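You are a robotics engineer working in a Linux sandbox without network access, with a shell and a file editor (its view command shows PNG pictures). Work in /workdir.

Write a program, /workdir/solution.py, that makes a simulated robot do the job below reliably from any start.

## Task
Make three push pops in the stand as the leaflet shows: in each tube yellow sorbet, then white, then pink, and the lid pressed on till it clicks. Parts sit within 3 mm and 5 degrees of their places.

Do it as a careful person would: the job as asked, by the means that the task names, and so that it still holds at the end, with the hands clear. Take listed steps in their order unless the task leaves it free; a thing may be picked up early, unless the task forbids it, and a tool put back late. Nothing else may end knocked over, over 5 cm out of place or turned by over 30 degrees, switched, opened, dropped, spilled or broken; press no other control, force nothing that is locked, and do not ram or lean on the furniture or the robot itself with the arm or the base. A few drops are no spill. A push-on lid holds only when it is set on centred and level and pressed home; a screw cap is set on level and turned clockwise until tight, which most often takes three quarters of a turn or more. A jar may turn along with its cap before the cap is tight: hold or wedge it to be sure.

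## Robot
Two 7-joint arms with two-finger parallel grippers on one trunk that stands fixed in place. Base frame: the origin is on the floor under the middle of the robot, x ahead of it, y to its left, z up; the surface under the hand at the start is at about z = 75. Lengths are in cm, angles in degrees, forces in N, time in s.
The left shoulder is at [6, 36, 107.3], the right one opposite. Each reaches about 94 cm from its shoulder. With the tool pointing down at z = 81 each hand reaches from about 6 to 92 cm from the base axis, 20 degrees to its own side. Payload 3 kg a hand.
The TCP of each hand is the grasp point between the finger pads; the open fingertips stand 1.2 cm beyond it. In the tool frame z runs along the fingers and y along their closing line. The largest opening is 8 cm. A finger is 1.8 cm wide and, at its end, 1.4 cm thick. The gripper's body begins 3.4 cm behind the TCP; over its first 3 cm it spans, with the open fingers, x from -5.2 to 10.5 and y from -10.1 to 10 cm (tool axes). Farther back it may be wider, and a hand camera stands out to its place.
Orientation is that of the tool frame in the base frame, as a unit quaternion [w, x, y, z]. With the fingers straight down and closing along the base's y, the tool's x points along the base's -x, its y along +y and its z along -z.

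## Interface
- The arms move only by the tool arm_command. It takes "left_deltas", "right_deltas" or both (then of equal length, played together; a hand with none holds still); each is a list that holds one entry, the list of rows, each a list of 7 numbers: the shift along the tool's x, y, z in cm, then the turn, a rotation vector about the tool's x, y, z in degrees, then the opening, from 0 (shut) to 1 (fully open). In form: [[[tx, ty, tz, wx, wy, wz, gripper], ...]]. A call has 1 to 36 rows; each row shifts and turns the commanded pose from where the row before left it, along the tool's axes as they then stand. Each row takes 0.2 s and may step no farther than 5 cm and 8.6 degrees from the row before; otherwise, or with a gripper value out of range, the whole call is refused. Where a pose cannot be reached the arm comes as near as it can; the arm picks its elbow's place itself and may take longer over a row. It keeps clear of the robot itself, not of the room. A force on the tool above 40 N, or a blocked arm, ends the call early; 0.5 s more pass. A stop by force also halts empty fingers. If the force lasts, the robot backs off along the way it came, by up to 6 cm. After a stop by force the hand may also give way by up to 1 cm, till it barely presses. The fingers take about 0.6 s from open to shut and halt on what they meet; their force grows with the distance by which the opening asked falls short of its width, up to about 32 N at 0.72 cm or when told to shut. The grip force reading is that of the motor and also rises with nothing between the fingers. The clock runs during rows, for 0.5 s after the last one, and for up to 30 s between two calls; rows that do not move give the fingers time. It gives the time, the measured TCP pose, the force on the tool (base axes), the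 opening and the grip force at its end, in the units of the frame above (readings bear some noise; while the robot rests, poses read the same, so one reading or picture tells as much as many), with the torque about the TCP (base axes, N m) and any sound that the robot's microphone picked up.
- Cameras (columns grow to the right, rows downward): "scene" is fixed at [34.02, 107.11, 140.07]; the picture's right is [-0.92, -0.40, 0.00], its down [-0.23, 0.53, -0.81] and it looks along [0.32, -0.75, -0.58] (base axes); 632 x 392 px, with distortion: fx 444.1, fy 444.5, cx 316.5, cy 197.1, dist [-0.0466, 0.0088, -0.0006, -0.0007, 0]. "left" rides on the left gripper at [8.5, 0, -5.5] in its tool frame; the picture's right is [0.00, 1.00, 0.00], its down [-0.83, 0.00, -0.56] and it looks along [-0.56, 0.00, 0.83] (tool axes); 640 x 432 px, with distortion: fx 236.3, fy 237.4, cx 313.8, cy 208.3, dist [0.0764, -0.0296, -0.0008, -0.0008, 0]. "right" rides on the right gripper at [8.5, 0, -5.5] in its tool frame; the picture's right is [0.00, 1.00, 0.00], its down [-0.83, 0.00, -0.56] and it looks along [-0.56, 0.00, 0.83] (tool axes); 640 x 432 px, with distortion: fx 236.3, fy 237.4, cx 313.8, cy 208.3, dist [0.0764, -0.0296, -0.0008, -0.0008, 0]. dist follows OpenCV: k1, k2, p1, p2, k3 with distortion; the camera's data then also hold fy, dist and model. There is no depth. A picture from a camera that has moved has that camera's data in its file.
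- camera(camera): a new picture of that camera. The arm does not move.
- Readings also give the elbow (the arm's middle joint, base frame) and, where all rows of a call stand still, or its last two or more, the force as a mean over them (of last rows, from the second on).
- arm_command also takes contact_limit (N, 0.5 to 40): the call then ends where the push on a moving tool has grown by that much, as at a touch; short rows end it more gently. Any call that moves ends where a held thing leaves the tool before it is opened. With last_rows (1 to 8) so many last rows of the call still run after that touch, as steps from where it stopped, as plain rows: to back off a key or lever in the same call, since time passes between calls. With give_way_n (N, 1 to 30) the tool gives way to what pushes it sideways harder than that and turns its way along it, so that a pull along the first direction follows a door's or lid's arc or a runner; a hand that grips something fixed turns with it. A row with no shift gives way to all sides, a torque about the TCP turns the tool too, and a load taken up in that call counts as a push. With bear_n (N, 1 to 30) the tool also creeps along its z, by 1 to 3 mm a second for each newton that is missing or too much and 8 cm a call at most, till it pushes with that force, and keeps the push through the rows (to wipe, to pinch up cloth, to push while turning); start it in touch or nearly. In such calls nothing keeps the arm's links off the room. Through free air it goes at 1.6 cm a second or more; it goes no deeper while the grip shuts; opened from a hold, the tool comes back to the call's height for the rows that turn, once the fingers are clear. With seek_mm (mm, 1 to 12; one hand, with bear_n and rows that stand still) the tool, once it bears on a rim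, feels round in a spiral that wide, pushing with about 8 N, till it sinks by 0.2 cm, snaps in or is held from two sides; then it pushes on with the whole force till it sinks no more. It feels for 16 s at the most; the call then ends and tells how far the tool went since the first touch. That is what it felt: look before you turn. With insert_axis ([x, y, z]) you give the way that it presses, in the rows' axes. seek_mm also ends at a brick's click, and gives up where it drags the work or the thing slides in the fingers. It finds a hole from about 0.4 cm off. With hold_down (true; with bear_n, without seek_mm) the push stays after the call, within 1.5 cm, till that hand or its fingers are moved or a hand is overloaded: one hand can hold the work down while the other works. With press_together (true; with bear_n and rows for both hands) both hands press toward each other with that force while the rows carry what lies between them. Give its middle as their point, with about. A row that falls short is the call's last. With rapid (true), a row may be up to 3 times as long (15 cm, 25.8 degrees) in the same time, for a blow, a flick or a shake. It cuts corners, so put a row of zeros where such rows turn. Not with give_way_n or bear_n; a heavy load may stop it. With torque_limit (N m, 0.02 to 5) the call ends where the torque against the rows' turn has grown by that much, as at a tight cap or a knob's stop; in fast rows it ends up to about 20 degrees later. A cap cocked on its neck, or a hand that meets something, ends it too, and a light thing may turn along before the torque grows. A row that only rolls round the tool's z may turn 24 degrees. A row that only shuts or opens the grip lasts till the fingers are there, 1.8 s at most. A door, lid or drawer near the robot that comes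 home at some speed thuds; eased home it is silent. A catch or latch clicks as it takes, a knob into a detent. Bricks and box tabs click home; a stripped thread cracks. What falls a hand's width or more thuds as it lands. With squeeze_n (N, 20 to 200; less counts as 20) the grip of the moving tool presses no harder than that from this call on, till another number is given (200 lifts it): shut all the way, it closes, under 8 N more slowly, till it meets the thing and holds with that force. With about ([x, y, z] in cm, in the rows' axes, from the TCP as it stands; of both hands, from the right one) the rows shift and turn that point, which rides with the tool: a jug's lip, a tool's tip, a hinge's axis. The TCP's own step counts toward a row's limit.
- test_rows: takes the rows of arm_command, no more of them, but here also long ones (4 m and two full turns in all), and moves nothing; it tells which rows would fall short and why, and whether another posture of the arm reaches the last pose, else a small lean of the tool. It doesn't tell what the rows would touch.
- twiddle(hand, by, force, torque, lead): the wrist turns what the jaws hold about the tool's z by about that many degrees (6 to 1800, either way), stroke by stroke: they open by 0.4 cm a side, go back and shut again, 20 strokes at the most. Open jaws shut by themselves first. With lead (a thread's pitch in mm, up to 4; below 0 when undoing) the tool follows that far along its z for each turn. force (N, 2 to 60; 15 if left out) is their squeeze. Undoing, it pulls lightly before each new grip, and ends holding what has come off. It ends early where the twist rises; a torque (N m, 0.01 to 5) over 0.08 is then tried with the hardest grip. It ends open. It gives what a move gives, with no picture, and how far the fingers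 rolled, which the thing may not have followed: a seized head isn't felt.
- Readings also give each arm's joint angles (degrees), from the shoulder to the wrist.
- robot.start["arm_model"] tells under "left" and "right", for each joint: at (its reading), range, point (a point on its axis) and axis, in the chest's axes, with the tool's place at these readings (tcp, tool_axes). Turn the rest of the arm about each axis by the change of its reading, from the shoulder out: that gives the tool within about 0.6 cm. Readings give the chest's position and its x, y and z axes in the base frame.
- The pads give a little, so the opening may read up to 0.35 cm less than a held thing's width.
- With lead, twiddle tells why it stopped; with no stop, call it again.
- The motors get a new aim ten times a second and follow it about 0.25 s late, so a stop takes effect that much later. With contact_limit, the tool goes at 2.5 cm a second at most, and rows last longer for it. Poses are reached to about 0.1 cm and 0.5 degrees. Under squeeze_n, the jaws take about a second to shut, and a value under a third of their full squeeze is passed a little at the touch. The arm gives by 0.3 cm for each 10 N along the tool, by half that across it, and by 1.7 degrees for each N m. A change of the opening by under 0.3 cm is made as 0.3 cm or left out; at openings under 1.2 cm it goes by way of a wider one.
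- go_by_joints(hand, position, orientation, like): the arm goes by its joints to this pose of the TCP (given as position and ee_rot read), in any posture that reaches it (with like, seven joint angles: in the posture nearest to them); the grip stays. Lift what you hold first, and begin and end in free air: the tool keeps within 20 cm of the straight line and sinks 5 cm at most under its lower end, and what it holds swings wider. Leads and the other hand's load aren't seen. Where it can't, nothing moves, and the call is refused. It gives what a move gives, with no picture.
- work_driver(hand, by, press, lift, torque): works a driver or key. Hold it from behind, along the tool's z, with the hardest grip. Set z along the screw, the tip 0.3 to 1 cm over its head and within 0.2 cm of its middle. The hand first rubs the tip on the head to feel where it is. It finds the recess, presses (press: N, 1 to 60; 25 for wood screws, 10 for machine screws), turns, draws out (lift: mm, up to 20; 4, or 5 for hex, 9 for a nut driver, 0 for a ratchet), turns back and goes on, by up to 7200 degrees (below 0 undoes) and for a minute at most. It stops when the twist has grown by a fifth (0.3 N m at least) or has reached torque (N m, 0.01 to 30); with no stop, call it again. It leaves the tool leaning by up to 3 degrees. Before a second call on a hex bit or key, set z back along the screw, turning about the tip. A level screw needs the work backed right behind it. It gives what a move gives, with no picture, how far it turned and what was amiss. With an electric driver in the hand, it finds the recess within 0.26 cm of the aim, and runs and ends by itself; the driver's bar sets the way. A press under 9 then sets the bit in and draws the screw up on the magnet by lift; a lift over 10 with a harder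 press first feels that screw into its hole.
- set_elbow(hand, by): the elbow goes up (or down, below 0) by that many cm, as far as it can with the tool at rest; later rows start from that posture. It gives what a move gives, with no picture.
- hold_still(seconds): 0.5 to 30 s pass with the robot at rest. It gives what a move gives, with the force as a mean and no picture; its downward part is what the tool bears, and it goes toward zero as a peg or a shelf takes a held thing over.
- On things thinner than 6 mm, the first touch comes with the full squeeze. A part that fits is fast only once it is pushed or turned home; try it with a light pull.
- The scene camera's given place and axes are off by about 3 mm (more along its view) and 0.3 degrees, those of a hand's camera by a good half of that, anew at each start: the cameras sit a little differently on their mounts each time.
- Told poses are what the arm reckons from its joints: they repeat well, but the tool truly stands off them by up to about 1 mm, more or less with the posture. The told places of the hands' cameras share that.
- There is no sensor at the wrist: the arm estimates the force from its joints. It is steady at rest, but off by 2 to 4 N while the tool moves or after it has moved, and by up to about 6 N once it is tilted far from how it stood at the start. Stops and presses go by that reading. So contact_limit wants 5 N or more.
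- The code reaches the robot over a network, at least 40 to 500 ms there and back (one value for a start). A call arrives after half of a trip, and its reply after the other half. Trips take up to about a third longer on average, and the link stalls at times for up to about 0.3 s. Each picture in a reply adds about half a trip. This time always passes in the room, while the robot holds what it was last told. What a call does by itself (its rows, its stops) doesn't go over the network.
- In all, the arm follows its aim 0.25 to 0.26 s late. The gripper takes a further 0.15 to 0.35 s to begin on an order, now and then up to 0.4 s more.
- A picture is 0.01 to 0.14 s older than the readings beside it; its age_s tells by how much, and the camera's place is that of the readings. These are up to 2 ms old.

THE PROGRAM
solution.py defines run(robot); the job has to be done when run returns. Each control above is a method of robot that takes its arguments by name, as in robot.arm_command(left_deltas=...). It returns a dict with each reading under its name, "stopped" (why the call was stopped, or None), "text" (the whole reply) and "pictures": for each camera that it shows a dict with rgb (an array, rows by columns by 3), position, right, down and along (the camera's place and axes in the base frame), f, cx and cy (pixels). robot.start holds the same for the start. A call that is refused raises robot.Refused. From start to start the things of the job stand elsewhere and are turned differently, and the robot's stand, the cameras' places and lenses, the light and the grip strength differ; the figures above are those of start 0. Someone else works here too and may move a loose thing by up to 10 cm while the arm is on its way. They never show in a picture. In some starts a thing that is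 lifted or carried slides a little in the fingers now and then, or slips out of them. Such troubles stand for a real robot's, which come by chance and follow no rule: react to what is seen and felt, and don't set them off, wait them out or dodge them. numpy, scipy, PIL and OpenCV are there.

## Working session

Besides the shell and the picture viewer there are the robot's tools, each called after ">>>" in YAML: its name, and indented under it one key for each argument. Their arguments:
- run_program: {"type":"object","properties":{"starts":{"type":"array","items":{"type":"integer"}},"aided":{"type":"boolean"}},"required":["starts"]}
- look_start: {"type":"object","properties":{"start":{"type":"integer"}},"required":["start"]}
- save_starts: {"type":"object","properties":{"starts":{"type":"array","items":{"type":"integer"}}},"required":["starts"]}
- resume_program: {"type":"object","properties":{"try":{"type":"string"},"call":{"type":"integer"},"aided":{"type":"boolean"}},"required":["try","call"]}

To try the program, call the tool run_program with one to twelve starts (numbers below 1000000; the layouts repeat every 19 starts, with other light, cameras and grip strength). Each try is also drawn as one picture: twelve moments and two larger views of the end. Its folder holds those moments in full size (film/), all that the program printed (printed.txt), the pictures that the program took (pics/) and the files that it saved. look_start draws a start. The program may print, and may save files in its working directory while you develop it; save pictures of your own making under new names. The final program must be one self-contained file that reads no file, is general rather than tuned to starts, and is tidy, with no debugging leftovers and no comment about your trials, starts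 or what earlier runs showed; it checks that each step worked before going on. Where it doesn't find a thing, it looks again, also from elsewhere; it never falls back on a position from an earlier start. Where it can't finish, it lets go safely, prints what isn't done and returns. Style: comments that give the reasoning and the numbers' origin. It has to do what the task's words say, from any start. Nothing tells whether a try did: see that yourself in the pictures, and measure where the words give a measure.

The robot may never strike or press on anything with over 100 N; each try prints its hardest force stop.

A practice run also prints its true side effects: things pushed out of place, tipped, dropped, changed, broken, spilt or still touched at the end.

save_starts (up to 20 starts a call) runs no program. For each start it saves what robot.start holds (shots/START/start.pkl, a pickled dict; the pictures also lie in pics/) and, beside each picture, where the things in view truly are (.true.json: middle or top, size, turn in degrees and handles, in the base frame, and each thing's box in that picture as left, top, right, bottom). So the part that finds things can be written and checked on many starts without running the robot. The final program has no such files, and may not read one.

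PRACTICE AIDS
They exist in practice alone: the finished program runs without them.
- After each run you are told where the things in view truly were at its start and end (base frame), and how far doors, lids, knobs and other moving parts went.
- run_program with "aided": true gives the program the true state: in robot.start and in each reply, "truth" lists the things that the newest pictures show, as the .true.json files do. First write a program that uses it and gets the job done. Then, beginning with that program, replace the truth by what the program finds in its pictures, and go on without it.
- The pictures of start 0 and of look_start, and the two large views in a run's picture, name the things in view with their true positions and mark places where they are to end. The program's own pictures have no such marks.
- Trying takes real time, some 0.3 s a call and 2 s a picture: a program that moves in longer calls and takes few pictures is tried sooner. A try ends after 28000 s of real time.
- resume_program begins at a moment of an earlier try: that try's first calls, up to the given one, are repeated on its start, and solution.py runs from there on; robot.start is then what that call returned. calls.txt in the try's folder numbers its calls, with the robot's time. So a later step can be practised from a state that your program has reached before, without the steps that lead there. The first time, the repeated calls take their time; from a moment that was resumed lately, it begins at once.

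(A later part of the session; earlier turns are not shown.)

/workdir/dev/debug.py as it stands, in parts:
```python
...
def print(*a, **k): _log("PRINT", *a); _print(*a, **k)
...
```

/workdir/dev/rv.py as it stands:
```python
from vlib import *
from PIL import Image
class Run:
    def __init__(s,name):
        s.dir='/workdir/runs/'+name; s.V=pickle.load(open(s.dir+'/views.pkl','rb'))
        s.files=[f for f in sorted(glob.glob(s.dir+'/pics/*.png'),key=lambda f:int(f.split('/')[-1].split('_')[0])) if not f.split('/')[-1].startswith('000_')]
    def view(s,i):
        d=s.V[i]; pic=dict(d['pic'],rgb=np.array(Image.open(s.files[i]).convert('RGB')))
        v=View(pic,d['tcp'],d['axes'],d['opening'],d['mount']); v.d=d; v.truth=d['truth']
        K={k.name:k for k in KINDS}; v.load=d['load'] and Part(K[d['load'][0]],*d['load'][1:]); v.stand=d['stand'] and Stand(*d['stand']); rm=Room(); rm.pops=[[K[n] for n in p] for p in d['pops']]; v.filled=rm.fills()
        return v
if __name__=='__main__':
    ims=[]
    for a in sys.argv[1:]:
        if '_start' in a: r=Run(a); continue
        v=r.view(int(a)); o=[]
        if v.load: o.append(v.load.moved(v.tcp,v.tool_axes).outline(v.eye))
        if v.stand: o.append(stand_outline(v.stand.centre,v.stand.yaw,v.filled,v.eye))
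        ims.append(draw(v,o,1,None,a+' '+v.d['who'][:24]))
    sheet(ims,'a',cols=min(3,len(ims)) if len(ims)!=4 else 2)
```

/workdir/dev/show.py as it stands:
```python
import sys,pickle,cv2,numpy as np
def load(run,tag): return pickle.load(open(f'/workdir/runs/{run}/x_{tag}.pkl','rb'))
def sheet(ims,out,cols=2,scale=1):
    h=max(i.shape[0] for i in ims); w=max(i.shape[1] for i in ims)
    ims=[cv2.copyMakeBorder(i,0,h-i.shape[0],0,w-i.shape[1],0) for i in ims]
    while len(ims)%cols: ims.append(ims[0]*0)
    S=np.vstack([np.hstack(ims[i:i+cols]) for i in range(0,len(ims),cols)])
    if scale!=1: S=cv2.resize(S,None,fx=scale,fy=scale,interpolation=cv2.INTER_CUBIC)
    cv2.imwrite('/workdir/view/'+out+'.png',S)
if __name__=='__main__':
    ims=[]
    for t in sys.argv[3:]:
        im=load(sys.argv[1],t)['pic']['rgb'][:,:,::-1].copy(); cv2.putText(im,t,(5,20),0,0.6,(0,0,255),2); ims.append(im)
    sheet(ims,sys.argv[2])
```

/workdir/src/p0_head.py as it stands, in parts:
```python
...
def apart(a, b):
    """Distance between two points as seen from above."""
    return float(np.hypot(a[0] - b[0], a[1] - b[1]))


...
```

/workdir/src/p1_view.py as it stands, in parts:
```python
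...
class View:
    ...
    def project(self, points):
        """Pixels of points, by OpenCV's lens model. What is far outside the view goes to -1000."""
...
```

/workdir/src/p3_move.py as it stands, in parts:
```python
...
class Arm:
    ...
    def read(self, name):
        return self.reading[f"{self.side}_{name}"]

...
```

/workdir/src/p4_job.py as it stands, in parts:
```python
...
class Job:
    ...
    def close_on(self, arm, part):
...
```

```bash
cd /workdir; cat > dev/gs.py <<'E'
"""gs.py RUN...: grip sequences on rounds and what became of them"""
import sys,re
for n in sys.argv[1:]:
    L=open('/workdir/runs/%s/log.txt'%n).read().split('\n'); kind=''; seq=[]; print(n)
    for i,l in enumerate(L):
        if 'ADD' in l: kind=l.split()[3]
        m=re.search(r'set_opening<close_on.* w ([\d.]+) ([\d.]+)',l)
        if m and kind in('yellow','white','pink'):
            if float(m[1])<5: seq.append('%d/%s'%(round(float(m[1])*100-400),m[2]))
        elif seq and not m:
            nxt=[x for x in L[i:i+40]]; out=''
            for x in nxt:
                if 'ADD' in x or 'close_on' in x: break
                if 'PRINT' in x: out=x.split(':')[-1][:40]; break
            fs=[re.search(r' w ([\d.]+) ([\d.]+)',x) for x in nxt[:16] if 'play' in x]
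            print('  ',l.split()[0],kind[0],*seq,'>',*['%s'%f[2] for f in fs if f and float(f[1])<5][:2],out); seq=[]
E
python3 dev/gs.py 022_start{3,4,5,6,7,8,9,10}
```

```text
022_start3
   198.9 y 21/0.1 13/1.3 > 1.2 1.1 
   230.9 y 13/0.0 13/0.0 13/0.0 7/1.1 > 1.2 1.7 
   258.7 y 19/0.1 19/0.0 10/0.5 11/0.9 > 0.8 0.8 
   280.1 w 22/0.0 17/2.6 > 2.7 2.0 
   301.5 w 19/0.7 > 0.7 0.9 
   328.1 w 19/0.1 19/0.0 12/1.3 > 1.5 1.2 
   350.5 p 22/0.0 13/0.7 > 0.7 0.6 
   374.3 p 16/1.0 > 0.6 1.4 
   402.8 p 16/0.1 16/0.0 16/0.1 8/1.3 > 0.6 0.7 
022_start4
   492.3 y 19/0.1 19/0.1 13/0.4 0/4.8 >  the yellow sorbet sits badly in the fin
   602.4 y 19/0.4 19/0.3 13/1.1 >  the yellow sorbet sits badly in the fin
   703.8 y 16/1.1 >  the yellow sorbet sits badly in the fin
   767.8 y 16/0.5 16/0.1 10/1.7 >  the yellow sorbet sits badly in the fin
   834.0 y 22/0.0 13/1.3 >  the yellow sorbet sits badly in the fin
   905.6 y 16/0.4 16/0.2 10/1.6 >  the yellow sorbet sits badly in the fin
   1011.9 y 22/0.2 16/1.4 >  the yellow sorbet sits badly in the fin
   1117.2 y 16/0.9 >  the yellow sorbet sits badly in the fin
   1230.3 y 19/0.5 19/0.2 13/1.4 > 1.0  the yellow sorbet sits badly in the fin
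022_start5
   247.1 y 16/0.8 > 1.1 1.1 
   273.4 y 16/0.9 >  the yellow sorbet has slipped out of th
   338.3 y 16/0.1 16/0.0 16/0.1 7/1.4 > 1.3 1.5 
   372.5 y 18/0.0 18/0.1 12/1.2 > 1.0 1.0 
   402.2 w 20/0.2 18/2.4 > 3.4 2.9 
   434.7 w 18/0.1 18/0.1 16/2.8 > 2.5 3.0 
   475.8 w 16/0.1 18/0.2 18/0.2 14/3.7 > 3.1 2.8 
   504.6 p 16/0.9 > 1.3 0.2 
   532.9 p 16/1.5 > 0.6 0.8 
   572.5 p 16/0.2 16/0.4 16/0.0 9/1.3 > 1.3 0.9 
022_start6
   328.4 y 21/0.2 14/0.7 > 1.1 1.0 
   358.8 y 18/0.5 18/0.7 > 0.1  the yellow sorbet has slipped out of th
   416.1 y 18/0.8 >  the yellow sorbet has slipped out of th
   477.2 y 18/0.1 18/0.1 18/0.1 10/0.7 > 1.1 0.4 
   944.9 w 18/0.4 21/0.1 18/2.5 > 2.6 2.4 
   980.2 w 18/0.4 18/0.0 18/2.6 > 2.7 1.9 
   1017.5 p 18/0.5 18/0.1 10/1.1 >  the stand is not where it was
   1118.6 p 21/0.1 14/0.1 18/1.1 > 0.7 0.7 
   1154.1 p 18/0.0 18/0.7 >  the pink sorbet has slipped out of the 
   1213.8 p 18/0.5 18/0.0 10/0.7 > 1.4 0.9 
022_start7
   278.0 y 19/0.1 19/0.0 13/0.6 > 1.2 1.3 
   309.4 y 22/0.1 14/1.4 > 0.9 0.7 
   345.5 y 18/0.3 18/1.3 > 0.9 0.9 
   378.0 w 18/0.3 18/0.2 14/1.8 > 1.8 2.1 
   417.4 w 14/0.4 14/0.3 14/0.3 13/3.3 > 3.1 3.0 
   445.9 w 14/1.2 > 0.7 0.9 
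   481.6 p 14/0.2 16/0.0 16/0.0 8/1.4 > 1.3 1.3 
   519.2 p 18/0.0 18/0.1 11/1.0 > 0.7 0.6 
   552.0 p 21/0.1 13/1.1 >  the pink sorbet sits badly in the finge
022_start8
   253.1 y 19/0.2 12/0.8 > 0.9 1.0 
   279.4 y 16/1.2 > 0.9 0.7 
   304.2 y 19/0.9 > 0.7 0.6 
   332.3 w 19/0.1 19/0.1 16/1.8 > 2.1 1.9 
   369.4 w 19/0.3 19/0.2 19/2.3 >  the white sorbet has slipped out of the
   421.9 w 19/0.1 19/0.0 19/2.4 >  the white sorbet has slipped out of the
   477.2 w 19/0.2 19/0.0 16/1.7 > 0.6 0.5 
   507.3 w 22/0.1 19/1.3 > 1.5 1.7 
   540.2 p 19/0.1 19/0.1 12/1.4 > 1.0 0.8 
   568.8 p 22/0.1 16/1.1 > 0.0 0.9 
   593.5 p 16/1.0 > 0.6 0.6 
022_start9
   372.8 y 20/0.1 20/0.1 12/0.6 > 0.9 1.1 
   405.1 y 22/0.0 14/0.4 1/4.4 > 5.0 4.7 
   471.4 y 22/0.1 12/0.1 12/0.2 12/0.0 7/1.5 > 1.7 1.6 
   506.1 w 16/0.0 16/0.0 16/0.0 10/1.4 > 1.4 1.0 
   545.0 w 22/0.1 12/0.2 12/0.3 12/0.2 10/2.7 > 2.5 3.1 
   580.5 w 22/0.0 12/1.2 > 1.0 0.6 
   609.3 p 22/0.1 14/1.0 > 0.1 0.8 
   643.8 p 14/0.0 14/0.1 14/0.0 7/0.9 > 0.9 1.0 
   677.9 p 16/0.1 16/0.2 16/0.1 8/0.9 > 0.9 0.8 
022_start10
   210.5 y 19/0.0 19/0.1 12/1.4 > 1.7 1.1 
   234.2 y 21/0.1 14/0.6 > 0.9 1.0 
   259.7 y 14/0.4 16/0.1 0/5.5 > 4.9 5.3 
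   281.1 w 21/0.3 16/2.0 > 1.7 2.2 
   309.5 w 16/0.0 16/0.0 16/0.0 12/2.2 > 2.0 2.4 
   333.1 w 21/0.1 16/1.9 > 2.4 2.1 
   361.2 p 19/0.5 19/0.5 12/0.8 > 0.3 0.9 
   404.2 p 21/0.0 14/0.4 12/0.1 12/0.0 0/0.0 0/0.1 0/0.1 0/0.0 -9/0.1 -9/0.0 >  the fingers did not close on the pink s
   465.0 p 21/0.1 12/0.1 12/0.0 12/0.1 0/0.0 0/0.0 0/0.3 0/0.0 -7/0.8 > 0.5 1.1 
   510.1 p 14/0.4 16/0.1 16/0.1 7/0.1 7/0.0 7/0.1 -2/0.7 > 1.3 1.2 
```

```bash
cd /workdir; awk '$1>355 && $1<525' runs/022_start10/log.txt | grep -v "cannot" | sed -E 's/ j( -?[0-9]+){7}//; s/ +/ /g' | cut -c1-150 | grep -v "set_opening<close_on.* w 5\." | grep -v "survey" | head -90
```

```text
 357.6 play set_opening<close_on<take 1 [80.27, 8.08, 77.77] F [-2.5, -1.7, -0.3] w 4.19 0.5 
 359.6 play set_opening<close_on<take 1 [80.26, 8.08, 77.77] F [-2.6, -1.6, -0.4] w 4.12 0.8 
 361.2 LOOK 77 sight_load<take<fetch [80.18 8.08 84.74] yaw 0 lean 10
 361.2 held pink sorbet [ 0.45 -0.03 2.31] ax 9.9 d [-0.05 -0.03 -0.01] s 0.88 err [ 0.04 -0.06 -0.04] tilt 0
 365.1 LOOK 78 sight_load<sight_stand<come_over [58.82 42.41 96.01] yaw 11 lean 10
 365.1 held pink sorbet [0.51 0.06 2.33] ax 10.2 d [-0. 0.06 0.02] s 0.91 err [ 0.03 0.04 -0. ] tilt 0
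 365.1 stand [60.05 35.08] -79.6 s 0.90 ('err', array([0.05, 0.08]))
 366.4 LOOK 79 sight_load<sight_stand<come_to_mouth [58.85 42.41 93.12] yaw 11 lean 10
 366.4 held pink sorbet [0.48 0.02 2.33] ax 10.2 d [-0.02 0.02 0.01] s 0.96 err [0.09 0.01 0.02] tilt 0
 366.4 stand [60.07 35.05] -79.6 s 0.86 ('err', array([0.07, 0.05]))
 367.5 play go<come_to_mouth<put_round 1 [58.82, 42.41, 92.81] F [-1.8, -1.5, 0.4] w 4.12 0.3 
 369.1 play feel<put_round<put 5 [58.89, 42.4, 91.6] F [-1.7, 0.4, 1.7] w 4.12 0.9 
 369.1 LOOK 80 sight_load<put_round<put [58.89 42.4 91.6 ] yaw 11 lean 10
 369.1 held pink sorbet [0.47 0.01 2.32] ax 10.0 d [-0.03 0.01 -0. ] s 0.86 err [ 0.03 -0. 0.01] tilt 0
 370.7 play set_opening<let_go<put 1 [58.89, 42.39, 91.6] F [-1.9, -0.2, -0.5] w 5.61 0.1 
 373.0 LOOK 81 rise<in_place<add [64.74 43.48 98.19] yaw 11 lean 0
 373.0 seated pink sorbet -0.11 err [ 0.11 0.02 -0.03] tilt 0
 373.0 === ADD pink sorbet 1
 377.0 LOOK 82 sight<take<fetch [77.71 1.59 84.64] yaw -30 lean 10
 377.0 sight pink sorbet [77.2 1.77 75.37] d [-0.36 0.18 0.14] s 0.90 err [-0. -0.03 -0.05] tilt 0
 378.4 LOOK 83 sight<take<fetch [77.37 1.76 80.33] yaw -30 lean 10
 378.4 sight pink sorbet [77.24 1.77 75.39] d [0.04 0. 0.01] s 0.90 err [ 0.04 -0.03 -0.04] tilt 0
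 380.3 play feel<take<fetch 5 [77.37, 1.7, 77.73] F [-1.8, -0.9, 0.2] w 5.61 0.0 
 381.5 play set_opening<close_on<take 1 [77.36, 1.74, 77.72] F [-2.1, -1.0, 0.5] w 4.21 0.0 
 383.7 play set_opening<close_on<take 1 [77.36, 1.74, 77.72] F [-2.1, -0.9, 0.5] w 4.14 0.4 
 386.7 play set_opening<close_on<take 1 [77.37, 1.74, 77.73] F [-1.5, -0.8, 0.6] w 4.12 0.1 
 389.1 play set_opening<close_on<take 1 [77.37, 1.73, 77.73] F [-1.4, -0.9, 0.7] w 4.12 0.0 
 391.1 play set_opening<close_on<take 1 [77.36, 1.73, 77.73] F [-1.5, -0.8, 0.7] w 4.0 0.0 
 393.3 play set_opening<close_on<take 1 [77.36, 1.73, 77.73] F [-1.5, -0.8, 0.7] w 4.0 0.1 
 395.7 play set_opening<close_on<take 1 [77.36, 1.73, 77.73] F [-1.5, -0.8, 0.7] w 4.0 0.1 
 398.1 play set_opening<close_on<take 1 [77.36, 1.73, 77.73] F [-1.5, -0.8, 0.7] w 4.0 0.0 
 400.5 play set_opening<close_on<take 1 [77.36, 1.73, 77.73] F [-1.4, -0.9, 0.7] w 3.91 0.1 
 403.0 play set_opening<close_on<take 1 [77.36, 1.73, 77.73] F [-1.5, -0.9, 0.7] w 3.91 0.0 
 404.2 PRINT pink sorbet for place 2, attempt 1: the fingers did not close on the pink sorbet
 422.9 stand [60.07 35.03] -79.3 s 0.87 ('err', array([0.07, 0.03]))
 422.9 stand [69.32 65.51] -92.8 s 0.22 ('err', array([ 9.32, 30.51]))
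 422.9 stand [60.3 33.93] -79.4 s 0.32 ('err', array([ 0.3 , -1.07]))
 422.9 SURVEY Stand(centre=array([60.07, 35.03, 82.8 ]), yaw=np.float64(-79.30380328194289), support=np.float64(0.8721978980219671)) Leaflet(foot=arra
 422.9 pink sorbet [74.46 -4.71 75.23] s 0.89
 422.9 pink sorbet [77.31 1.41 75.09] s 0.78
 422.9 lid [73.19 35.51 75. ] s 0.91
 422.9 lid [72.95 50.02 75.01] s 0.90
 422.9 lid [77.62 25.7 75. ] s 0.86
 434.9 LOOK 90 rise<in_place<add [65.72 32.96 98.21] yaw -20 lean 0
 434.9 seated pink sorbet None err [ 1.47 -7.37 -0.03] tilt 0
 439.1 LOOK 91 sight<take<fetch [77.38 1.47 84.57] yaw 0 lean 10
 439.1 sight pink sorbet [77.62 1.81 75. ] d [ 0.31 0.4 -0.09] s 0.78 err [ 0.42 0.01 -0.42] tilt 0
 441.2 LOOK 92 sight<take<fetch [77.62 1.67 79.91] yaw 0 lean 10
 441.2 sight pink sorbet [77.75 1.81 75.11] d [ 0.13 -0.01 0.11] s 0.78 err [ 0.55 0.01 -0.31] tilt 0
 443.1 play feel<take<fetch 5 [77.76, 1.75, 77.55] F [-0.8, -0.2, 0.6] w 5.61 0.0 
 444.1 play set_opening<close_on<take 1 [77.76, 1.73, 77.52] F [-1.1, -0.8, 0.0] w 4.21 0.1 
 446.3 play set_opening<close_on<take 1 [77.76, 1.73, 77.52] F [-1.2, -0.8, -0.1] w 4.12 0.1 
 448.7 play set_opening<close_on<take 1 [77.76, 1.73, 77.52] F [-1.2, -0.7, -0.1] w 4.12 0.0 
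 450.9 play set_opening<close_on<take 1 [77.76, 1.73, 77.52] F [-1.3, -0.7, -0.1] w 4.12 0.1 
 453.3 play set_opening<close_on<take 1 [77.76, 1.73, 77.52] F [-1.2, -0.7, -0.1] w 4.0 0.0 
 455.7 play set_opening<close_on<take 1 [77.76, 1.73, 77.52] F [-1.1, -0.7, -0.1] w 4.0 0.0 
 458.1 play set_opening<close_on<take 1 [77.76, 1.73, 77.52] F [-1.1, -0.8, -0.1] w 4.0 0.3 
 460.9 play set_opening<close_on<take 1 [77.76, 1.73, 77.52] F [-1.2, -0.8, -0.1] w 4.0 0.0 
 463.4 play set_opening<close_on<take 1 [77.76, 1.73, 77.52] F [-1.2, -0.9, -0.1] w 3.93 0.8 
 465.0 LOOK 93 sight_load<take<fetch [77.65 1.67 84.42] yaw 0 lean 10
 465.0 held pink sorbet [0.81 0.04 2. ] ax 11.1 d [ 0.38 0.04 -0.37] s 0.90 err [ 0.02 0.04 -0.02] tilt 0
 469.2 LOOK 94 sight_load<sight_stand<come_over [60.45 34.85 95.75] yaw 11 lean 11
 469.2 held pink sorbet [0.78 0.12 2.1 ] ax 10.0 d [ 0.35 0.12 -0.27] s 0.95 err [ 0.14 0.06 -0.08] tilt 2
 469.2 stand [60.02 35.11] -79.5 s 0.88 ('err', array([0.02, 0.11]))
 471.1 LOOK 95 sight_load<sight_stand<come_to_mouth [60.42 34.95 92.95] yaw 11 lean 10
 471.1 held pink sorbet [0.78 0.01 2.11] ax 10.3 d [ 0.35 0.01 -0.26] s 0.96 err [ 0.12 0.04 -0.09] tilt 1
 471.1 stand [60.06 35.05] -79.5 s 0.86 ('err', array([0.06, 0.05]))
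 472.7 play go<come_to_mouth<put_round 1 [60.41, 35.0, 92.69] F [-1.3, -0.4, 0.0] w 3.93 0.5 
 474.1 play feel<put_round<put 4 [60.41, 34.99, 91.67] F [-1.7, -2.1, 0.5] w 3.93 1.1 
 474.1 LOOK 96 sight_load<put_round<put [60.41 34.99 91.67] yaw 11 lean 10
 474.1 held pink sorbet [0.78 0.02 2.13] ax 9.9 d [ 0.35 0.02 -0.24] s 0.86 err [ 0.12 0.09 -0.09] tilt 1
 476.0 play set_opening<let_go<put 1 [60.41, 34.98, 91.67] F [-2.1, -1.9, 0.1] w 5.63 0.1 
 479.1 LOOK 97 rise<in_place<add [65.87 36.22 98.21] yaw 11 lean 0
 479.1 seated pink sorbet -0.28 err [ 0.06 0.15 -0.03] tilt 0
 479.1 === ADD pink sorbet 2
 484.9 straighten [46.2, -30.4, -42.2, 140.9, -22.1, 64.1, 18.2] -> [0.9, -22.2, -0.9, 141.7, -0.2, 60.4, 0.5] [48.04, 35.92, 107.28] None
 489.4 LOOK 98 sight<take<fetch [74.22 -4.79 84.47] yaw -30 lean 10
 489.4 sight pink sorbet [74.32 -4.6 75.4 ] d [-0.14 0.11 0.18] s 0.89 err [ 0.02 0. -0.02] tilt 0
 490.8 LOOK 99 sight<take<fetch [74.18 -4.61 80.19] yaw -30 lean 10
 490.8 sight pink sorbet [74.33 -4.57 75.4 ] d [ 0. 0.03 -0.01] s 0.89 err [ 0.03 0.03 -0.03] tilt 0
 492.9 play feel<take<fetch 6 [74.22, -4.57, 77.71] F [-1.4, -0.8, 2.2] w 5.63 0.2 
 494.1 play set_opening<close_on<take 1 [74.22, -4.56, 77.7] F [-1.3, -0.8, 2.3] w 4.14 0.4 
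 496.5 play set_opening<close_on<take 1 [74.22, -4.56, 77.7] F [-1.5, -0.7, 2.2] w 4.16 0.1 
 499.4 play set_opening<close_on<take 1 [74.22, -4.56, 77.71] F [-1.4, -0.7, 2.1] w 4.16 0.1 
 501.9 play set_opening<close_on<take 1 [74.23, -4.56, 77.71] F [-1.5, -0.8, 2.2] w 4.07 0.1 
 504.3 play set_opening<close_on<take 1 [74.23, -4.56, 77.71] F [-1.5, -0.8, 2.1] w 4.07 0.0 
 506.5 play set_opening<close_on<take 1 [74.23, -4.56, 77.71] F [-1.5, -0.8, 2.1] w 4.07 0.1 
 508.5 play set_opening<close_on<take 1 [74.23, -4.56, 77.71] F [-1.6, -0.8, 2.0] w 3.98 0.7 
 510.1 LOOK 100 sight_load<take<fetch [74.22 -4.61 84.61] yaw -30 lean 10
 510.1 held pink sorbet [0.25 0. 2.29] ax 9.8 d [-0.07 0. -0. ] s 0.93 err [ 0.05 -0.08 -0.01] tilt 0
```

```bash
cd /workdir/dev; cat vlib.py; cat > m1.py <<'E'
from i4 import *
r=Run('022_start10')
for i in (76,82,83,91,92,93,98,99,100):
    v=r.view(i)
    t=min([t for t in v.truth if 'rasp' in t['name']],key=lambda t:apart(t['centre'],v.tcp)); print(i,t)
ims=[]
for i in (83,92,93,99,100,77):
    v=r.view(i); t=min([t for t in v.truth if 'rasp' in t['name']],key=lambda t:apart(t['centre'],v.tcp))
    c=v.project(np.array(t['centre'])).astype(int); a=v.picture['rgb'][max(c[1]-80,0):c[1]+80,c[0]-100:c[0]+100]
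    ims.append(cv2.resize(a,(500,400),interpolation=cv2.INTER_CUBIC))
Image.fromarray(np.vstack([np.hstack(ims[:3]),np.hstack(ims[3:])])).save('/workdir/view/a.png')
E
python3 m1.py
```

```text
import sys,glob,pickle,time,numpy as np,cv2
np.set_printoptions(precision=3,suppress=True,linewidth=170)
for f in sorted(glob.glob('/workdir/src/p[0-9]*.py')): exec(compile(open(f).read(),f,'exec'),globals())
from show import load,sheet
def xview(run,tag,mount=np.zeros(6)):
    d=load(run,tag); s=d['state']; h=d['cam']; q=s[h+'_ee_rot']
    v=View(d['pic'],np.array(s[h+'_position']),Rotation.from_quat([*q[1:],q[0]]).as_matrix(),s[h+'_gripper_width'],mount)
    v.truth=d['truth']; v.tcp=np.array(s[h+'_position']); v.R=Rotation.from_quat([*q[1:],q[0]]).as_matrix(); return v
def draw(v,outlines,k=2,crop=None,label='',gain=1.2):
    im=np.clip(v.picture['rgb'][:,:,::-1]*gain,0,255).astype(np.uint8); im[v.open==0]=(im[v.open==0]*[1,.8,.8]).astype(np.uint8)
    im=cv2.resize(im,None,fx=k,fy=k,interpolation=cv2.INTER_CUBIC); al=[]
    for P,T,vis in outlines:
        uv=v.project(P); ok=vis&v.sees(uv); al.append(uv[ok])
        for u in uv[ok]: cv2.circle(im,tuple(np.round((u+.5)*k*16-8).astype(int)),16,(0,0,255),-1,cv2.LINE_AA,4)
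    if crop:
        a=np.concatenate(al); c=((a.min(0)+a.max(0))/2 if len(a) else np.array([320,216]))*k
        im=cv2.getRectSubPix(im,crop,tuple(c))
    cv2.putText(im,label,(4,16),0,.5,(0,0,255),1); return im
76 {'name': 'raspberry sorbet round', 'centre': [80.1, 8.1, 76.5], 'size': [4.2, 4.2, 2.2], 'yaw': -115.0, 'tilt': 0, 'foot_top_z': [75.4, 77.5]}
82 {'name': 'raspberry sorbet round', 'centre': [77.2, 1.8, 76.5], 'size': [4.2, 4.2, 2.2], 'yaw': -115.0, 'tilt': 0, 'foot_top_z': [75.4, 77.5]}
83 {'name': 'raspberry sorbet round', 'centre': [77.2, 1.8, 76.5], 'size': [4.2, 4.2, 2.2], 'yaw': -115.0, 'tilt': 0, 'foot_top_z': [75.4, 77.5]}
91 {'name': 'raspberry sorbet round', 'centre': [77.2, 1.8, 76.5], 'size': [4.2, 4.2, 2.2], 'yaw': -114.0, 'tilt': 0, 'foot_top_z': [75.4, 77.5]}
92 {'name': 'raspberry sorbet round', 'centre': [77.2, 1.8, 76.5], 'size': [4.2, 4.2, 2.2], 'yaw': -114.0, 'tilt': 0, 'foot_top_z': [75.4, 77.5]}
93 {'name': 'raspberry sorbet round', 'centre': [77.2, 1.7, 83.4], 'size': [4.2, 4.2, 2.2], 'yaw': -114.0, 'tilt': 0, 'foot_top_z': [82.3, 84.5]}
98 {'name': 'raspberry sorbet round', 'centre': [74.3, -4.6, 76.5], 'size': [4.2, 4.2, 2.2], 'yaw': -115.0, 'tilt': 0, 'foot_top_z': [75.4, 77.5]}
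99 {'name': 'raspberry sorbet round', 'centre': [74.3, -4.6, 76.5], 'size': [4.2, 4.2, 2.2], 'yaw': -115.0, 'tilt': 0, 'foot_top_z': [75.4, 77.5]}
100 {'name': 'raspberry sorbet round', 'centre': [74.3, -4.6, 83.4], 'size': [4.2, 4.2, 2.2], 'yaw': -114.0, 'tilt': 0, 'foot_top_z': [82.3, 84.5]}
```

View /workdir/view/a.png

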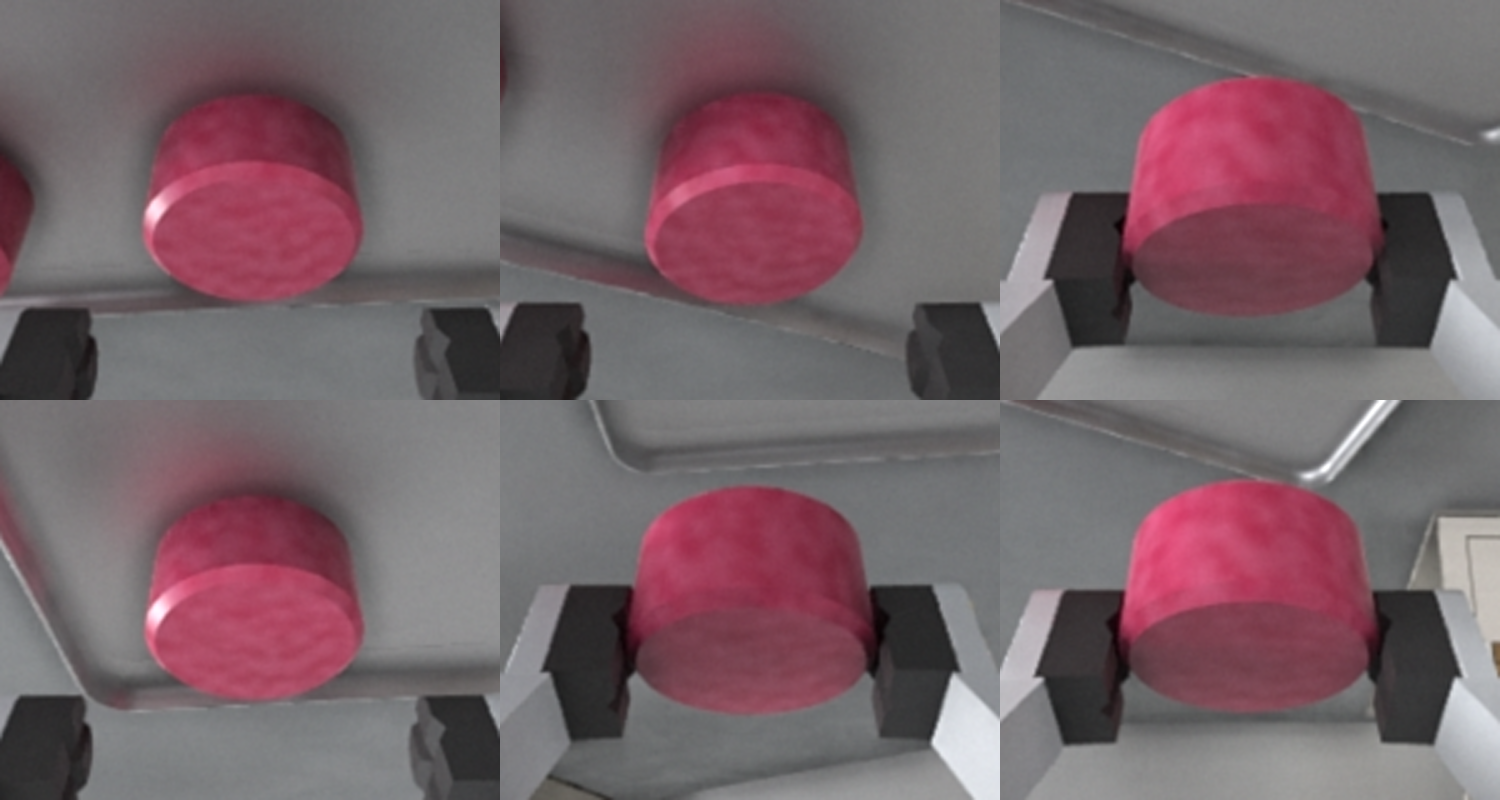

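```bash
cd /workdir; ls runs | head -20; for r in runs/01[0-7]*; do echo "== $r $(wc -l < $r/printed.txt)"; done; for r in runs/020_start1 runs/020_start14; do echo == $r; cat $r/printed.txt | cut -c1-260; done
```

```text
003_start0
004_start0
005_start0
006_start0
007_start0
008_start1
008_start13
008_start14
009_start1
009_start13
009_start14
010_start13
010_start14
011_start13
011_start14
012_start13
012_start14
013_start1
013_start13
013_start16
== runs/010_start13 6
== runs/010_start14 6
== runs/011_start13 6
== runs/011_start14 6
== runs/012_start13 5
== runs/012_start14 5
== runs/013_start1 0
== runs/013_start13 0
== runs/013_start16 0
== runs/013_start18 0
== runs/013_start3 0
== runs/013_start4 0
== runs/013_start5 0
== runs/013_start6 0
== runs/013_start7 0
== runs/013_start8 0
== runs/014_start0 5993
== runs/014_start1 5993
== runs/015_start0 0
== runs/016_start0 13
== runs/016_start1 8
== runs/017_start1 1
== runs/020_start1
p 0 20:20/0.4 16:20/0.1 12:14/1.2 8:11/2.3 | 20:20/0.1 16:20/0.1 12:14/0.9 8:11/2.5 | 20:20/0.1 16:20/0.0 12:14/1.3 8:11/1.9 4:8/2.3 |
c 3 20:20/0.1 16:20/0.0 12:17/2.8 | 20:20/0.7 16:20/0.3 12:17/2.4 | 20:20/0.5 16:20/0.6 12:17/2.4 |
r 6 20:17/0.3 16:17/0.0 12:11/1.2 8:-1/3.7 | 20:17/0.1 16:17/0.0 12:11/1.5 8:-1/4.0 | 20:17/0.2 16:17/0.0 12:11/0.8 8:-1/4.4 |
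p 8 20:17/0.1 16:17/0.0 12:11/1.3 8:-1/5.5 | 20:17/0.0 16:17/0.1 12:11/1.3 8:-1/4.9 | 20:17/0.0 16:17/0.1 12:11/1.2 8:-1/4.5 |
c 11 20:17/0.1 16:17/0.1 12:11/1.3 8:11/0.2 4:11/2.9 | 20:20/0.0 16:20/0.1 12:11/0.6 8:11/0.1 4:11/2.7 | 20:20/0.1 16:20/0.0 12:11/0.2 8:11/0.3 4:11/2.6 |
r 14 20:20/0.1 16:20/0.0 12:14/0.7 8:8/1.6 4:-4/3.5 | 20:23/0.1 16:14/0.0 12:14/0.0 8:8/2.0 4:-7/3.3 | 20:23/0.0 16:14/0.1 12:14/0.1 8:8/1.5 4:-4/4.5 |
p 17 20:23/0.0 16:17/0.4 12:2/4.5 | 20:20/0.1 16:20/0.0 12:14/0.4 8:8/2.0 4:8/2.6 | 20:17/0.0 16:17/0.1 12:11/1.2 8:2/5.1 |
c 20 20:20/0.2 16:20/0.1 12:17/2.3 | 20:20/0.1 16:20/0.4 12:17/2.8 | 20:20/0.4 16:20/0.3 12:17/2.6 |
r 22 20:20/0.0 16:20/0.1 12:14/1.0 8:-1/4.0 | 20:20/0.0 16:20/0.1 12:14/0.5 8:8/1.9 4:2/0.0 0:2/0.6 | 20:23/0.1 16:14/0.1 12:14/0.0 8:5/0.3 4:5/0.1 0:5/0.0 |
== runs/020_start14
p 0 20:21/0.3 16:21/0.0 12:12/1.4 8:9/2.9 | 20:21/0.0 16:21/0.2 12:12/1.6 8:9/2.3 | 20:21/0.3 16:21/0.1 12:12/1.5 8:9/2.6 |
c 3 20:21/0.2 16:21/0.0 12:18/2.9 | 20:18/0.9 16:21/0.2 12:18/3.4 | 20:18/0.4 16:21/0.5 12:18/3.1 |
r 6 20:18/0.4 16:18/0.0 12:12/0.9 8:-3/4.4 | 20:18/0.4 16:18/0.1 12:12/1.2 8:-3/4.3 | 20:18/0.6 16:18/0.1 12:12/1.2 8:-3/4.6 |
p 8 20:15/0.2 16:15/0.0 12:15/0.0 8:9/1.3 4:6/2.1 | 20:15/0.1 16:15/0.0 12:15/0.0 8:9/1.1 4:-6/6.0 | 20:15/0.1 16:15/0.1 12:15/0.1 8:9/1.1 4:-6/5.6 |
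c 11 20:26/0.1 16:15/0.1 12:15/0.0 8:12/2.7 | 20:21/0.1 16:21/0.1 12:12/0.2 8:12/0.0 4:12/4.0 | 20:21/0.1 16:21/0.1 12:12/0.4 8:12/0.1 4:12/3.1 |
r 14 20:21/0.0 16:21/0.0 12:12/0.1 8:-6/4.1 | 20:23/0.1 16:15/0.7 12:15/0.3 8:9/0.7 4:-6/4.4 | 20:23/0.0 16:15/0.4 12:15/0.1 8:6/0.6 4:-6/4.2 |
p 17 20:23/0.2 16:15/1.5 12:18/0.6 8:12/0.9 4:6/2.7 | 20:18/0.4 16:18/0.1 12:12/1.9 8:0/6.4 | 20:18/0.2 16:18/0.1 12:12/0.9 8:0/5.7 |
c 20 20:18/0.1 16:18/0.0 12:18/2.7 | 20:18/0.7 16:18/0.1 12:18/3.2 | 20:18/0.8 16:18/0.1 12:18/3.2 |
r 22 20:18/0.6 16:18/0.4 12:12/1.1 8:-3/4.3 | 20:18/0.7 16:21/0.2 12:12/0.7 8:0/4.7 | 20:18/0.6 16:21/0.3 12:12/1.0 8:-3/4.7 |
```

```bash
cd /workdir; for r in runs/016_start0 runs/016_start1 runs/012_start13 runs/011_start13 runs/010_start13; do echo == $r; cat $r/printed.txt | cut -c1-330; done; sed -n 1,60p dev/e9.py
```

```text
== runs/016_start0
tube for place 1: the tube is not in the fingers
tube for place 2: the tube is not in the fingers
tube for place 2: the stick missed its hole
tube for place 2: the stick missed its hole
tube for place 2: the stand is not where it was
tube for place 3: the tube is not in the fingers
tube for place 3: the stand is not in sight
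tube for place 3: the left arm has no clear way
tube for place 3: the right arm has no clear way
tube for place 3: the stand is not in sight
tube for place 3: the left arm has no clear way
Not done: the tube could not be put in place 3
cpu 80 pics 81
== runs/016_start1
tube for place 1: the left arm stopped: it fell short
tube for place 1: the stand is not where it was
tube for place 1: the stand is not where it was
tube for place 1: the stand is not where it was
tube for place 1: the stand is not where it was
tube for place 1: the stand is not where it was
Not done: the tube could not be put in place 1
cpu 38 pics 32
== runs/012_start13
P 14/1 3/5 5/5 5/4 | 9/2 0/4 0/4 0/4 | 5/5 3/4 3/5 5/4 | 0/4 0/4 0/4 0/4 | 3/4 3/4 3/4 3/5 | 11/1 0/4 0/4 0/4 |
Q 16/1 16/1 16/1 16/1 | 16/0 14/1 14/1 14/1 | 16/1 16/1 16/0 16/1 | 14/1 14/2 14/1 14/1 | 16/1 16/1 16/1 16/1 | 14/1 14/1 14/1 14/0 |
X 27/0 27/0 27/0 27/0 | 25/0 9/2 9/2 9/2 | 9/2 27/0 27/0 27/0 | 9/1 9/2 9/1 9/2 | 27/0 27/0 27/0 27/0 | 9/2 9/2 9/2 9/2 |
Y 27/0 27/0 27/0 27/0 | 25/0 29/0 29/0 29/0 | 29/0 27/0 27/0 27/0 | 27/0 29/0 29/0 29/0 | 27/0 27/0 27/0 27/0 | 29/0 29/0 29/0 29/0 |
Z 11/2 11/2 11/1 11/2 | 36/0 14/1 14/1 14/1 | 14/1 11/2 11/2 11/2 | 11/2 14/0 14/1 14/2 | 14/1 11/2 11/2 11/2 | 14/2 14/0 14/1 14/1 |
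== runs/011_start13
p|110 4.22/0|100 4.07/3|90 4.05/4|110 4.25/0|100 4.09/2|90 4.00/6|110 4.05/4|100 4.07/4|90 4.00/6|110 4.05/4|100 4.25/0|90 4.00/6|110 4.11/1|100 4.05/5|90 4.05/4|110 4.25/0|100 4.07/4|90 4.00/6
r|100 4.03/4|90 4.03/4|110 4.22/0|100 4.03/3|90 4.00/7|110 4.00/3|100 4.03/3|90 4.00/4|110 4.25/0|100 4.07/2|90 3.96/5|110 4.00/4|100 4.20/0|90 3.98/4|110 4.03/4|100 4.20/0|90 4.03/4|110 4.22/0
p|90 4.05/4|110 4.05/4|100 4.25/0|90 4.03/4|110 4.27/0|100 4.09/3|90 4.00/6|110 4.05/4|100 4.25/0|90 4.03/6|110 4.20/0|100 4.05/4|90 4.03/5|110 4.11/2|100 4.07/2|90 4.05/5|110 4.25/0|100 4.07/3
r|110 4.03/4|100 4.03/4|90 4.00/7|110 4.18/0|100 4.18/0|90 3.87/0
p|100 4.05/4|90 4.03/5|110 4.20/0|100 4.07/3|90 3.98/6|110 4.22/0|100 4.22/0|90 4.00/6|110 4.22/0|100 4.07/4|90 3.98/6|110 4.22/0|100 4.07/4|90 3.98/6|110 4.05/4|100 4.09/3|90 3.98/6|110 4.33/0
r|90 3.67/22
== runs/010_start13
p|90 4.05/4|85 4.03/5|80 4.00/6|90 4.05/5|85 4.03/5|80 3.96/8|90 4.03/5|85 4.03/6|80 3.98/8|90 4.03/5|85 4.03/6|80 4.00/6|90 4.05/4|85 4.03/5|80 3.96/7|90 4.03/5|85 4.03/5|80 4.00/6
r|85 3.96/5|80 3.96/5|90 4.00/4|85 3.96/5|80 3.96/5|90 3.98/5|85 3.96/5|80 3.96/6|90 3.98/4|85 3.96/5|80 3.96/6|90 3.98/4|85 3.96/5|80 3.96/6|90 3.98/4|85 3.96/6|80 3.96/6|90 3.98/4
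p|80 4.00/6|90 4.05/4|85 4.03/5|80 3.96/7|90 4.03/5|85 4.00/6|80 4.00/6|90 4.05/4|85 4.03/5|80 3.96/7|90 4.03/5|85 4.00/5|80 4.00/6|90 4.05/4|85 4.03/5|80 3.96/7|90 4.03/5|85 4.00/6
r|90 4.03/4|85 3.98/4|80 3.96/5|90 4.00/4|85 3.96/5|80 3.96/6|90 3.98/4|85 3.96/6|80 3.96/6|90 3.98/4|85 3.96/5|80 3.96/6|90 4.00/4|85 3.96/6|80 3.96/6|90 3.98/4|85 3.96/5|80 3.96/6
p|85 4.03/5|80 4.00/6|90 4.05/4|85 4.03/5|80 4.00/6|90 4.05/4|85 4.03/5|80 3.96/7|90 4.03/5|85 4.00/6|80 4.00/6|90 4.05/4|85 4.03/5|80 3.98/8|90 4.03/5|85 4.00/5|80 4.00/6|90 4.05/3
r|80 3.96/5|90 3.98/4|85 3.81/0|80 3.74/4|90 3.94/0|85 3.85/0|80 3.81/2|90 3.92/0|85 3.85/0|80 3.74/4|90 3.94/0|85 3.85/1|80 3.81/2|90 3.92/0|85 3.85/1|80 3.74/4|90 3.94/0|85 3.85/0
def run(robot):
    x=X(robot); L='left'
    T=robot.start['truth']
    x.move('right',[45,-25,105],ori(0))
    W=[t for t in T if 'passion' in t['name'] or 'rasp' in t['name']]
    Rr=ori(W[0]['yaw']+90)
    x.move(L,[*W[0]['centre'][:2],100],Rr,g=5.6/8)
    z=lambda w,dz=0:[0,0,dz,0,0,0,w/8]
    S={'P':[4.10],'Q':[4.14],'X':[4.30,4.12],'Y':[4.30,4.16],'Z':[4.38,4.18]}
    out={k:[] for k in S}
    for i,t in enumerate(W):
        p=t['centre'][:2]
        x.move(L,[*p,82],Rr); x.move(L,[*p,82],Rr); x.move(L,[*p,77.55],Rr,step=1)
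        for n in range(20):
            k='PQXYZ'[(n+i)%5]
            for w in S[k]: r=x.cmd(L,[z(w)])
            out[k].append('%d/%.0f'%(round(r['left_gripper_width']*100-400),r['left_grip_force']))
            x.cmd(L,[z(5.6)])
            if r['left_grip_force']>14: break
        for k in S: out[k].append('|')
        for k in range(3): x.move(L,[*p,82],Rr)
    for k in S: print(k,*out[k])
```

```bash
cd /workdir; for e in e6 e7 e8; do echo "== $e"; cat dev/$e.py; done; cat runs/009_start13/printed.txt | cut -c1-400;  cat runs/008_start13/printed.txt | cut -c1-300 | head -20
```

```text
== e6
def run(robot):
    x=X(robot); L='left'
    T=robot.start['truth']
    x.move('right',[45,-25,105],ori(0))
    W=[t for t in T if 'passion' in t['name'] or 'rasp' in t['name']]
    Rr=ori(W[0]['yaw']+90)
    x.move(L,[*W[0]['centre'][:2],100],Rr,g=5.6/8)
    z=lambda w,dz=0:[0,0,dz,0,0,0,w/8]
    S={'A':lambda a:[[z(a)]],
       'B':lambda a:[[z(4.42)],[z(a)]],
       'C':lambda a:[[z(a,.03),z(a,-.03),z(a,.03),z(a,-.03)]],
       'D':lambda a:[[z(w,.03*(-1)**i) for i,w in enumerate([5.2,4.8,4.42,4.42,4.42,4.42,4.3,4.2,4.1,a,a,a])]]}
    for i,t in enumerate(W):
        p=t['centre'][:2]
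        x.move(L,[*p,82],Rr); x.move(L,[*p,82],Rr); x.move(L,[*p,77.55],Rr,step=1)
        out=[]
        for n in range(14):
            k='ABCD'[(n+i)%4]; aim=[4.05,4.0][(n//4)%2]
            for rows in S[k](aim): r=x.cmd(L,rows)
            out.append('%s%d %.2f/%.0f'%(k,round(aim*100-400),r['left_gripper_width'],r['left_grip_force']))
            x.cmd(L,[z(5.6)])
        print(t['name'][0],*out,sep='|')
        for k in range(3): x.move(L,[*p,82],Rr)
== e7
def run(robot):
    x=X(robot); L='left'
    T=robot.start['truth']
    x.move('right',[45,-25,105],ori(0))
    W=[t for t in T if 'passion' in t['name'] or 'rasp' in t['name']]
    Rr=ori(W[0]['yaw']+90)
    x.move(L,[*W[0]['centre'][:2],100],Rr,g=5.6/8)
    z=lambda w,dz=0:[0,0,dz,0,0,0,w/8]
    S={'A':lambda a:[[z(a)]],
       'B':lambda a:[[z(4.42)],[z(a)]],
       'C':lambda a:[[z(a,.03),z(a,-.03),z(a,.03),z(a,-.03)]],
       'D':lambda a:[[z(w,.03*(-1)**i) for i,w in enumerate([5.2,4.8,4.42,4.42,4.42,4.42,4.3,4.2,4.1,a,a,a])]]}
    for i,t in enumerate(W):
        p=t['centre'][:2]
        x.move(L,[*p,82],Rr); x.move(L,[*p,82],Rr); x.move(L,[*p,77.55],Rr,step=1)
        out=[]
        for n in range(18):
            k='A'; aim=[3.9,3.85,3.8][(n+i)%3]
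            for rows in S[k](aim): r=x.cmd(L,rows)
            out.append('%d %.2f/%.0f'%(round(aim*100-300),r['left_gripper_width'],r['left_grip_force']))
            x.cmd(L,[z(5.6)])
        print(t['name'][0],*out,sep='|')
        for k in range(3): x.move(L,[*p,82],Rr)
== e8
def run(robot):
    x=X(robot); L='left'
    T=robot.start['truth']
    x.move('right',[45,-25,105],ori(0))
    W=[t for t in T if 'passion' in t['name'] or 'rasp' in t['name']]
    Rr=ori(W[0]['yaw']+90)
    x.move(L,[*W[0]['centre'][:2],100],Rr,g=5.6/8)
    z=lambda w,dz=0:[0,0,dz,0,0,0,w/8]
    S={'A':lambda a:[[z(a)]],
       'B':lambda a:[[z(4.42)],[z(a)]],
       'C':lambda a:[[z(a,.03),z(a,-.03),z(a,.03),z(a,-.03)]],
       'D':lambda a:[[z(w,.03*(-1)**i) for i,w in enumerate([5.2,4.8,4.42,4.42,4.42,4.42,4.3,4.2,4.1,a,a,a])]]}
    for i,t in enumerate(W):
        p=t['centre'][:2]
        x.move(L,[*p,82],Rr); x.move(L,[*p,82],Rr); x.move(L,[*p,77.55],Rr,step=1)
        out=[]
        for n in range(18):
            k='A'; aim=[4.1,4.0,3.9][(n+i)%3]
            for rows in S[k](aim): r=x.cmd(L,rows,squeeze_n=20)
            out.append('%d %.2f/%.0f'%(round(aim*100-300),r['left_gripper_width'],r['left_grip_force']))
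            x.cmd(L,[z(5.6)])
            if r['left_grip_force']>14 or (aim<3.95 and r['left_grip_force']<1): break
        print(t['name'][0],*out,sep='|')
        for k in range(3): x.move(L,[*p,82],Rr)
p|A5 4.09/3|B5 3.78/21|C5 4.00/4|D5 4.09/0|A0 4.07/2|B0 4.07/2|C0 4.05/3|D0 4.00/4|A5 4.07/2|B5 3.98/5|C5 3.98/5|D5 3.98/5|A0 4.07/2|B0 4.05/3
r|B5 4.09/2|C5 4.07/2|D5 4.07/0|A5 4.07/0|B0 3.98/0|C0 3.98/0|D0 4.07/0|A0 3.98/0|B5 4.07/0|C5 4.07/0|D5 4.07/0|A5 4.07/0|B0 3.98/0|C0 3.98/0
p|C5 4.03/4|D5 4.09/2|A5 4.09/2|B5 3.76/20|C0 4.05/2|D0 4.16/0|A0 3.78/22|B0 3.96/4|C5 4.07/1|D5 3.96/4|A5 4.07/1|B5 3.96/4|C0 4.03/2|D0 3.96/5
r|D5 4.09/0|A5 4.09/0|B5 4.09/0|C5 4.09/0|D0 4.09/0|A0 4.00/0|B0 4.00/0|C0 4.00/0|D5 4.09/0|A5 4.09/0|B5 4.09/0|C5 4.09/0|D0 4.09/0|A0 3.98/0
p|A5 3.74/19|B5 4.07/1|C5 4.09/0|D5 4.09/1|A0 4.03/1|B0 3.94/4|C0 3.94/4|D0 4.14/0|A5 4.07/1|B5 4.07/0|C5 4.09/1|D5 4.09/0|A0 4.03/1|B0 3.94/4
r|B5 4.09/2|C5 4.00/0|D5 4.11/0|A5 4.00/0|B0 4.00/0|C0 4.00/0|D0 4.11/0|A0 4.00/0|B5 4.00/0|C5 4.00/0|D5 4.11/0|A5 4.00/0|B0 4.00/0|C0 4.00/0
move left [55.9   9.9  77.55] err [-0.03 -0.04  0.01] ang 0.26 t 9.9 F [0.4, -0.6, -0.2] w 5.61 gf 0.0
A 4.16/5 4.16/6 4.14/8 4.16/6 4.16/5 4.16/6 4.16/6 4.16/6 4.16/5 4.16/6 4.16/6 4.16/6 4.16/6 4.16/6
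B 4.16/6 4.16/6 4.14/8 4.16/6 4.16/6 4.16/6 4.16/6 4.16/6 4.16/5 4.16/5 4.16/6 4.16/6 4.16/6 4.16/6
C 4.16/6 4.16/6 4.16/6 4.16/6 4.16/6 4.16/6 4.16/6 4.16/5 4.16/6 4.16/5 4.16/6 4.16/5 4.16/6 4.16/5
D 4.16/6 4.14/7 4.16/6 4.16/6 4.16/6 4.16/6 4.16/6 4.16/6 4.16/6 4.16/6 4.16/6 4.16/6 4.16/6 4.16/5
E 4.16/6 4.14/8 4.16/6 4.16/6 4.16/6 4.16/6 4.16/6 4.16/6 4.16/6 4.16/6 4.16/6 4.16/6 4.16/6 4.16/6
```

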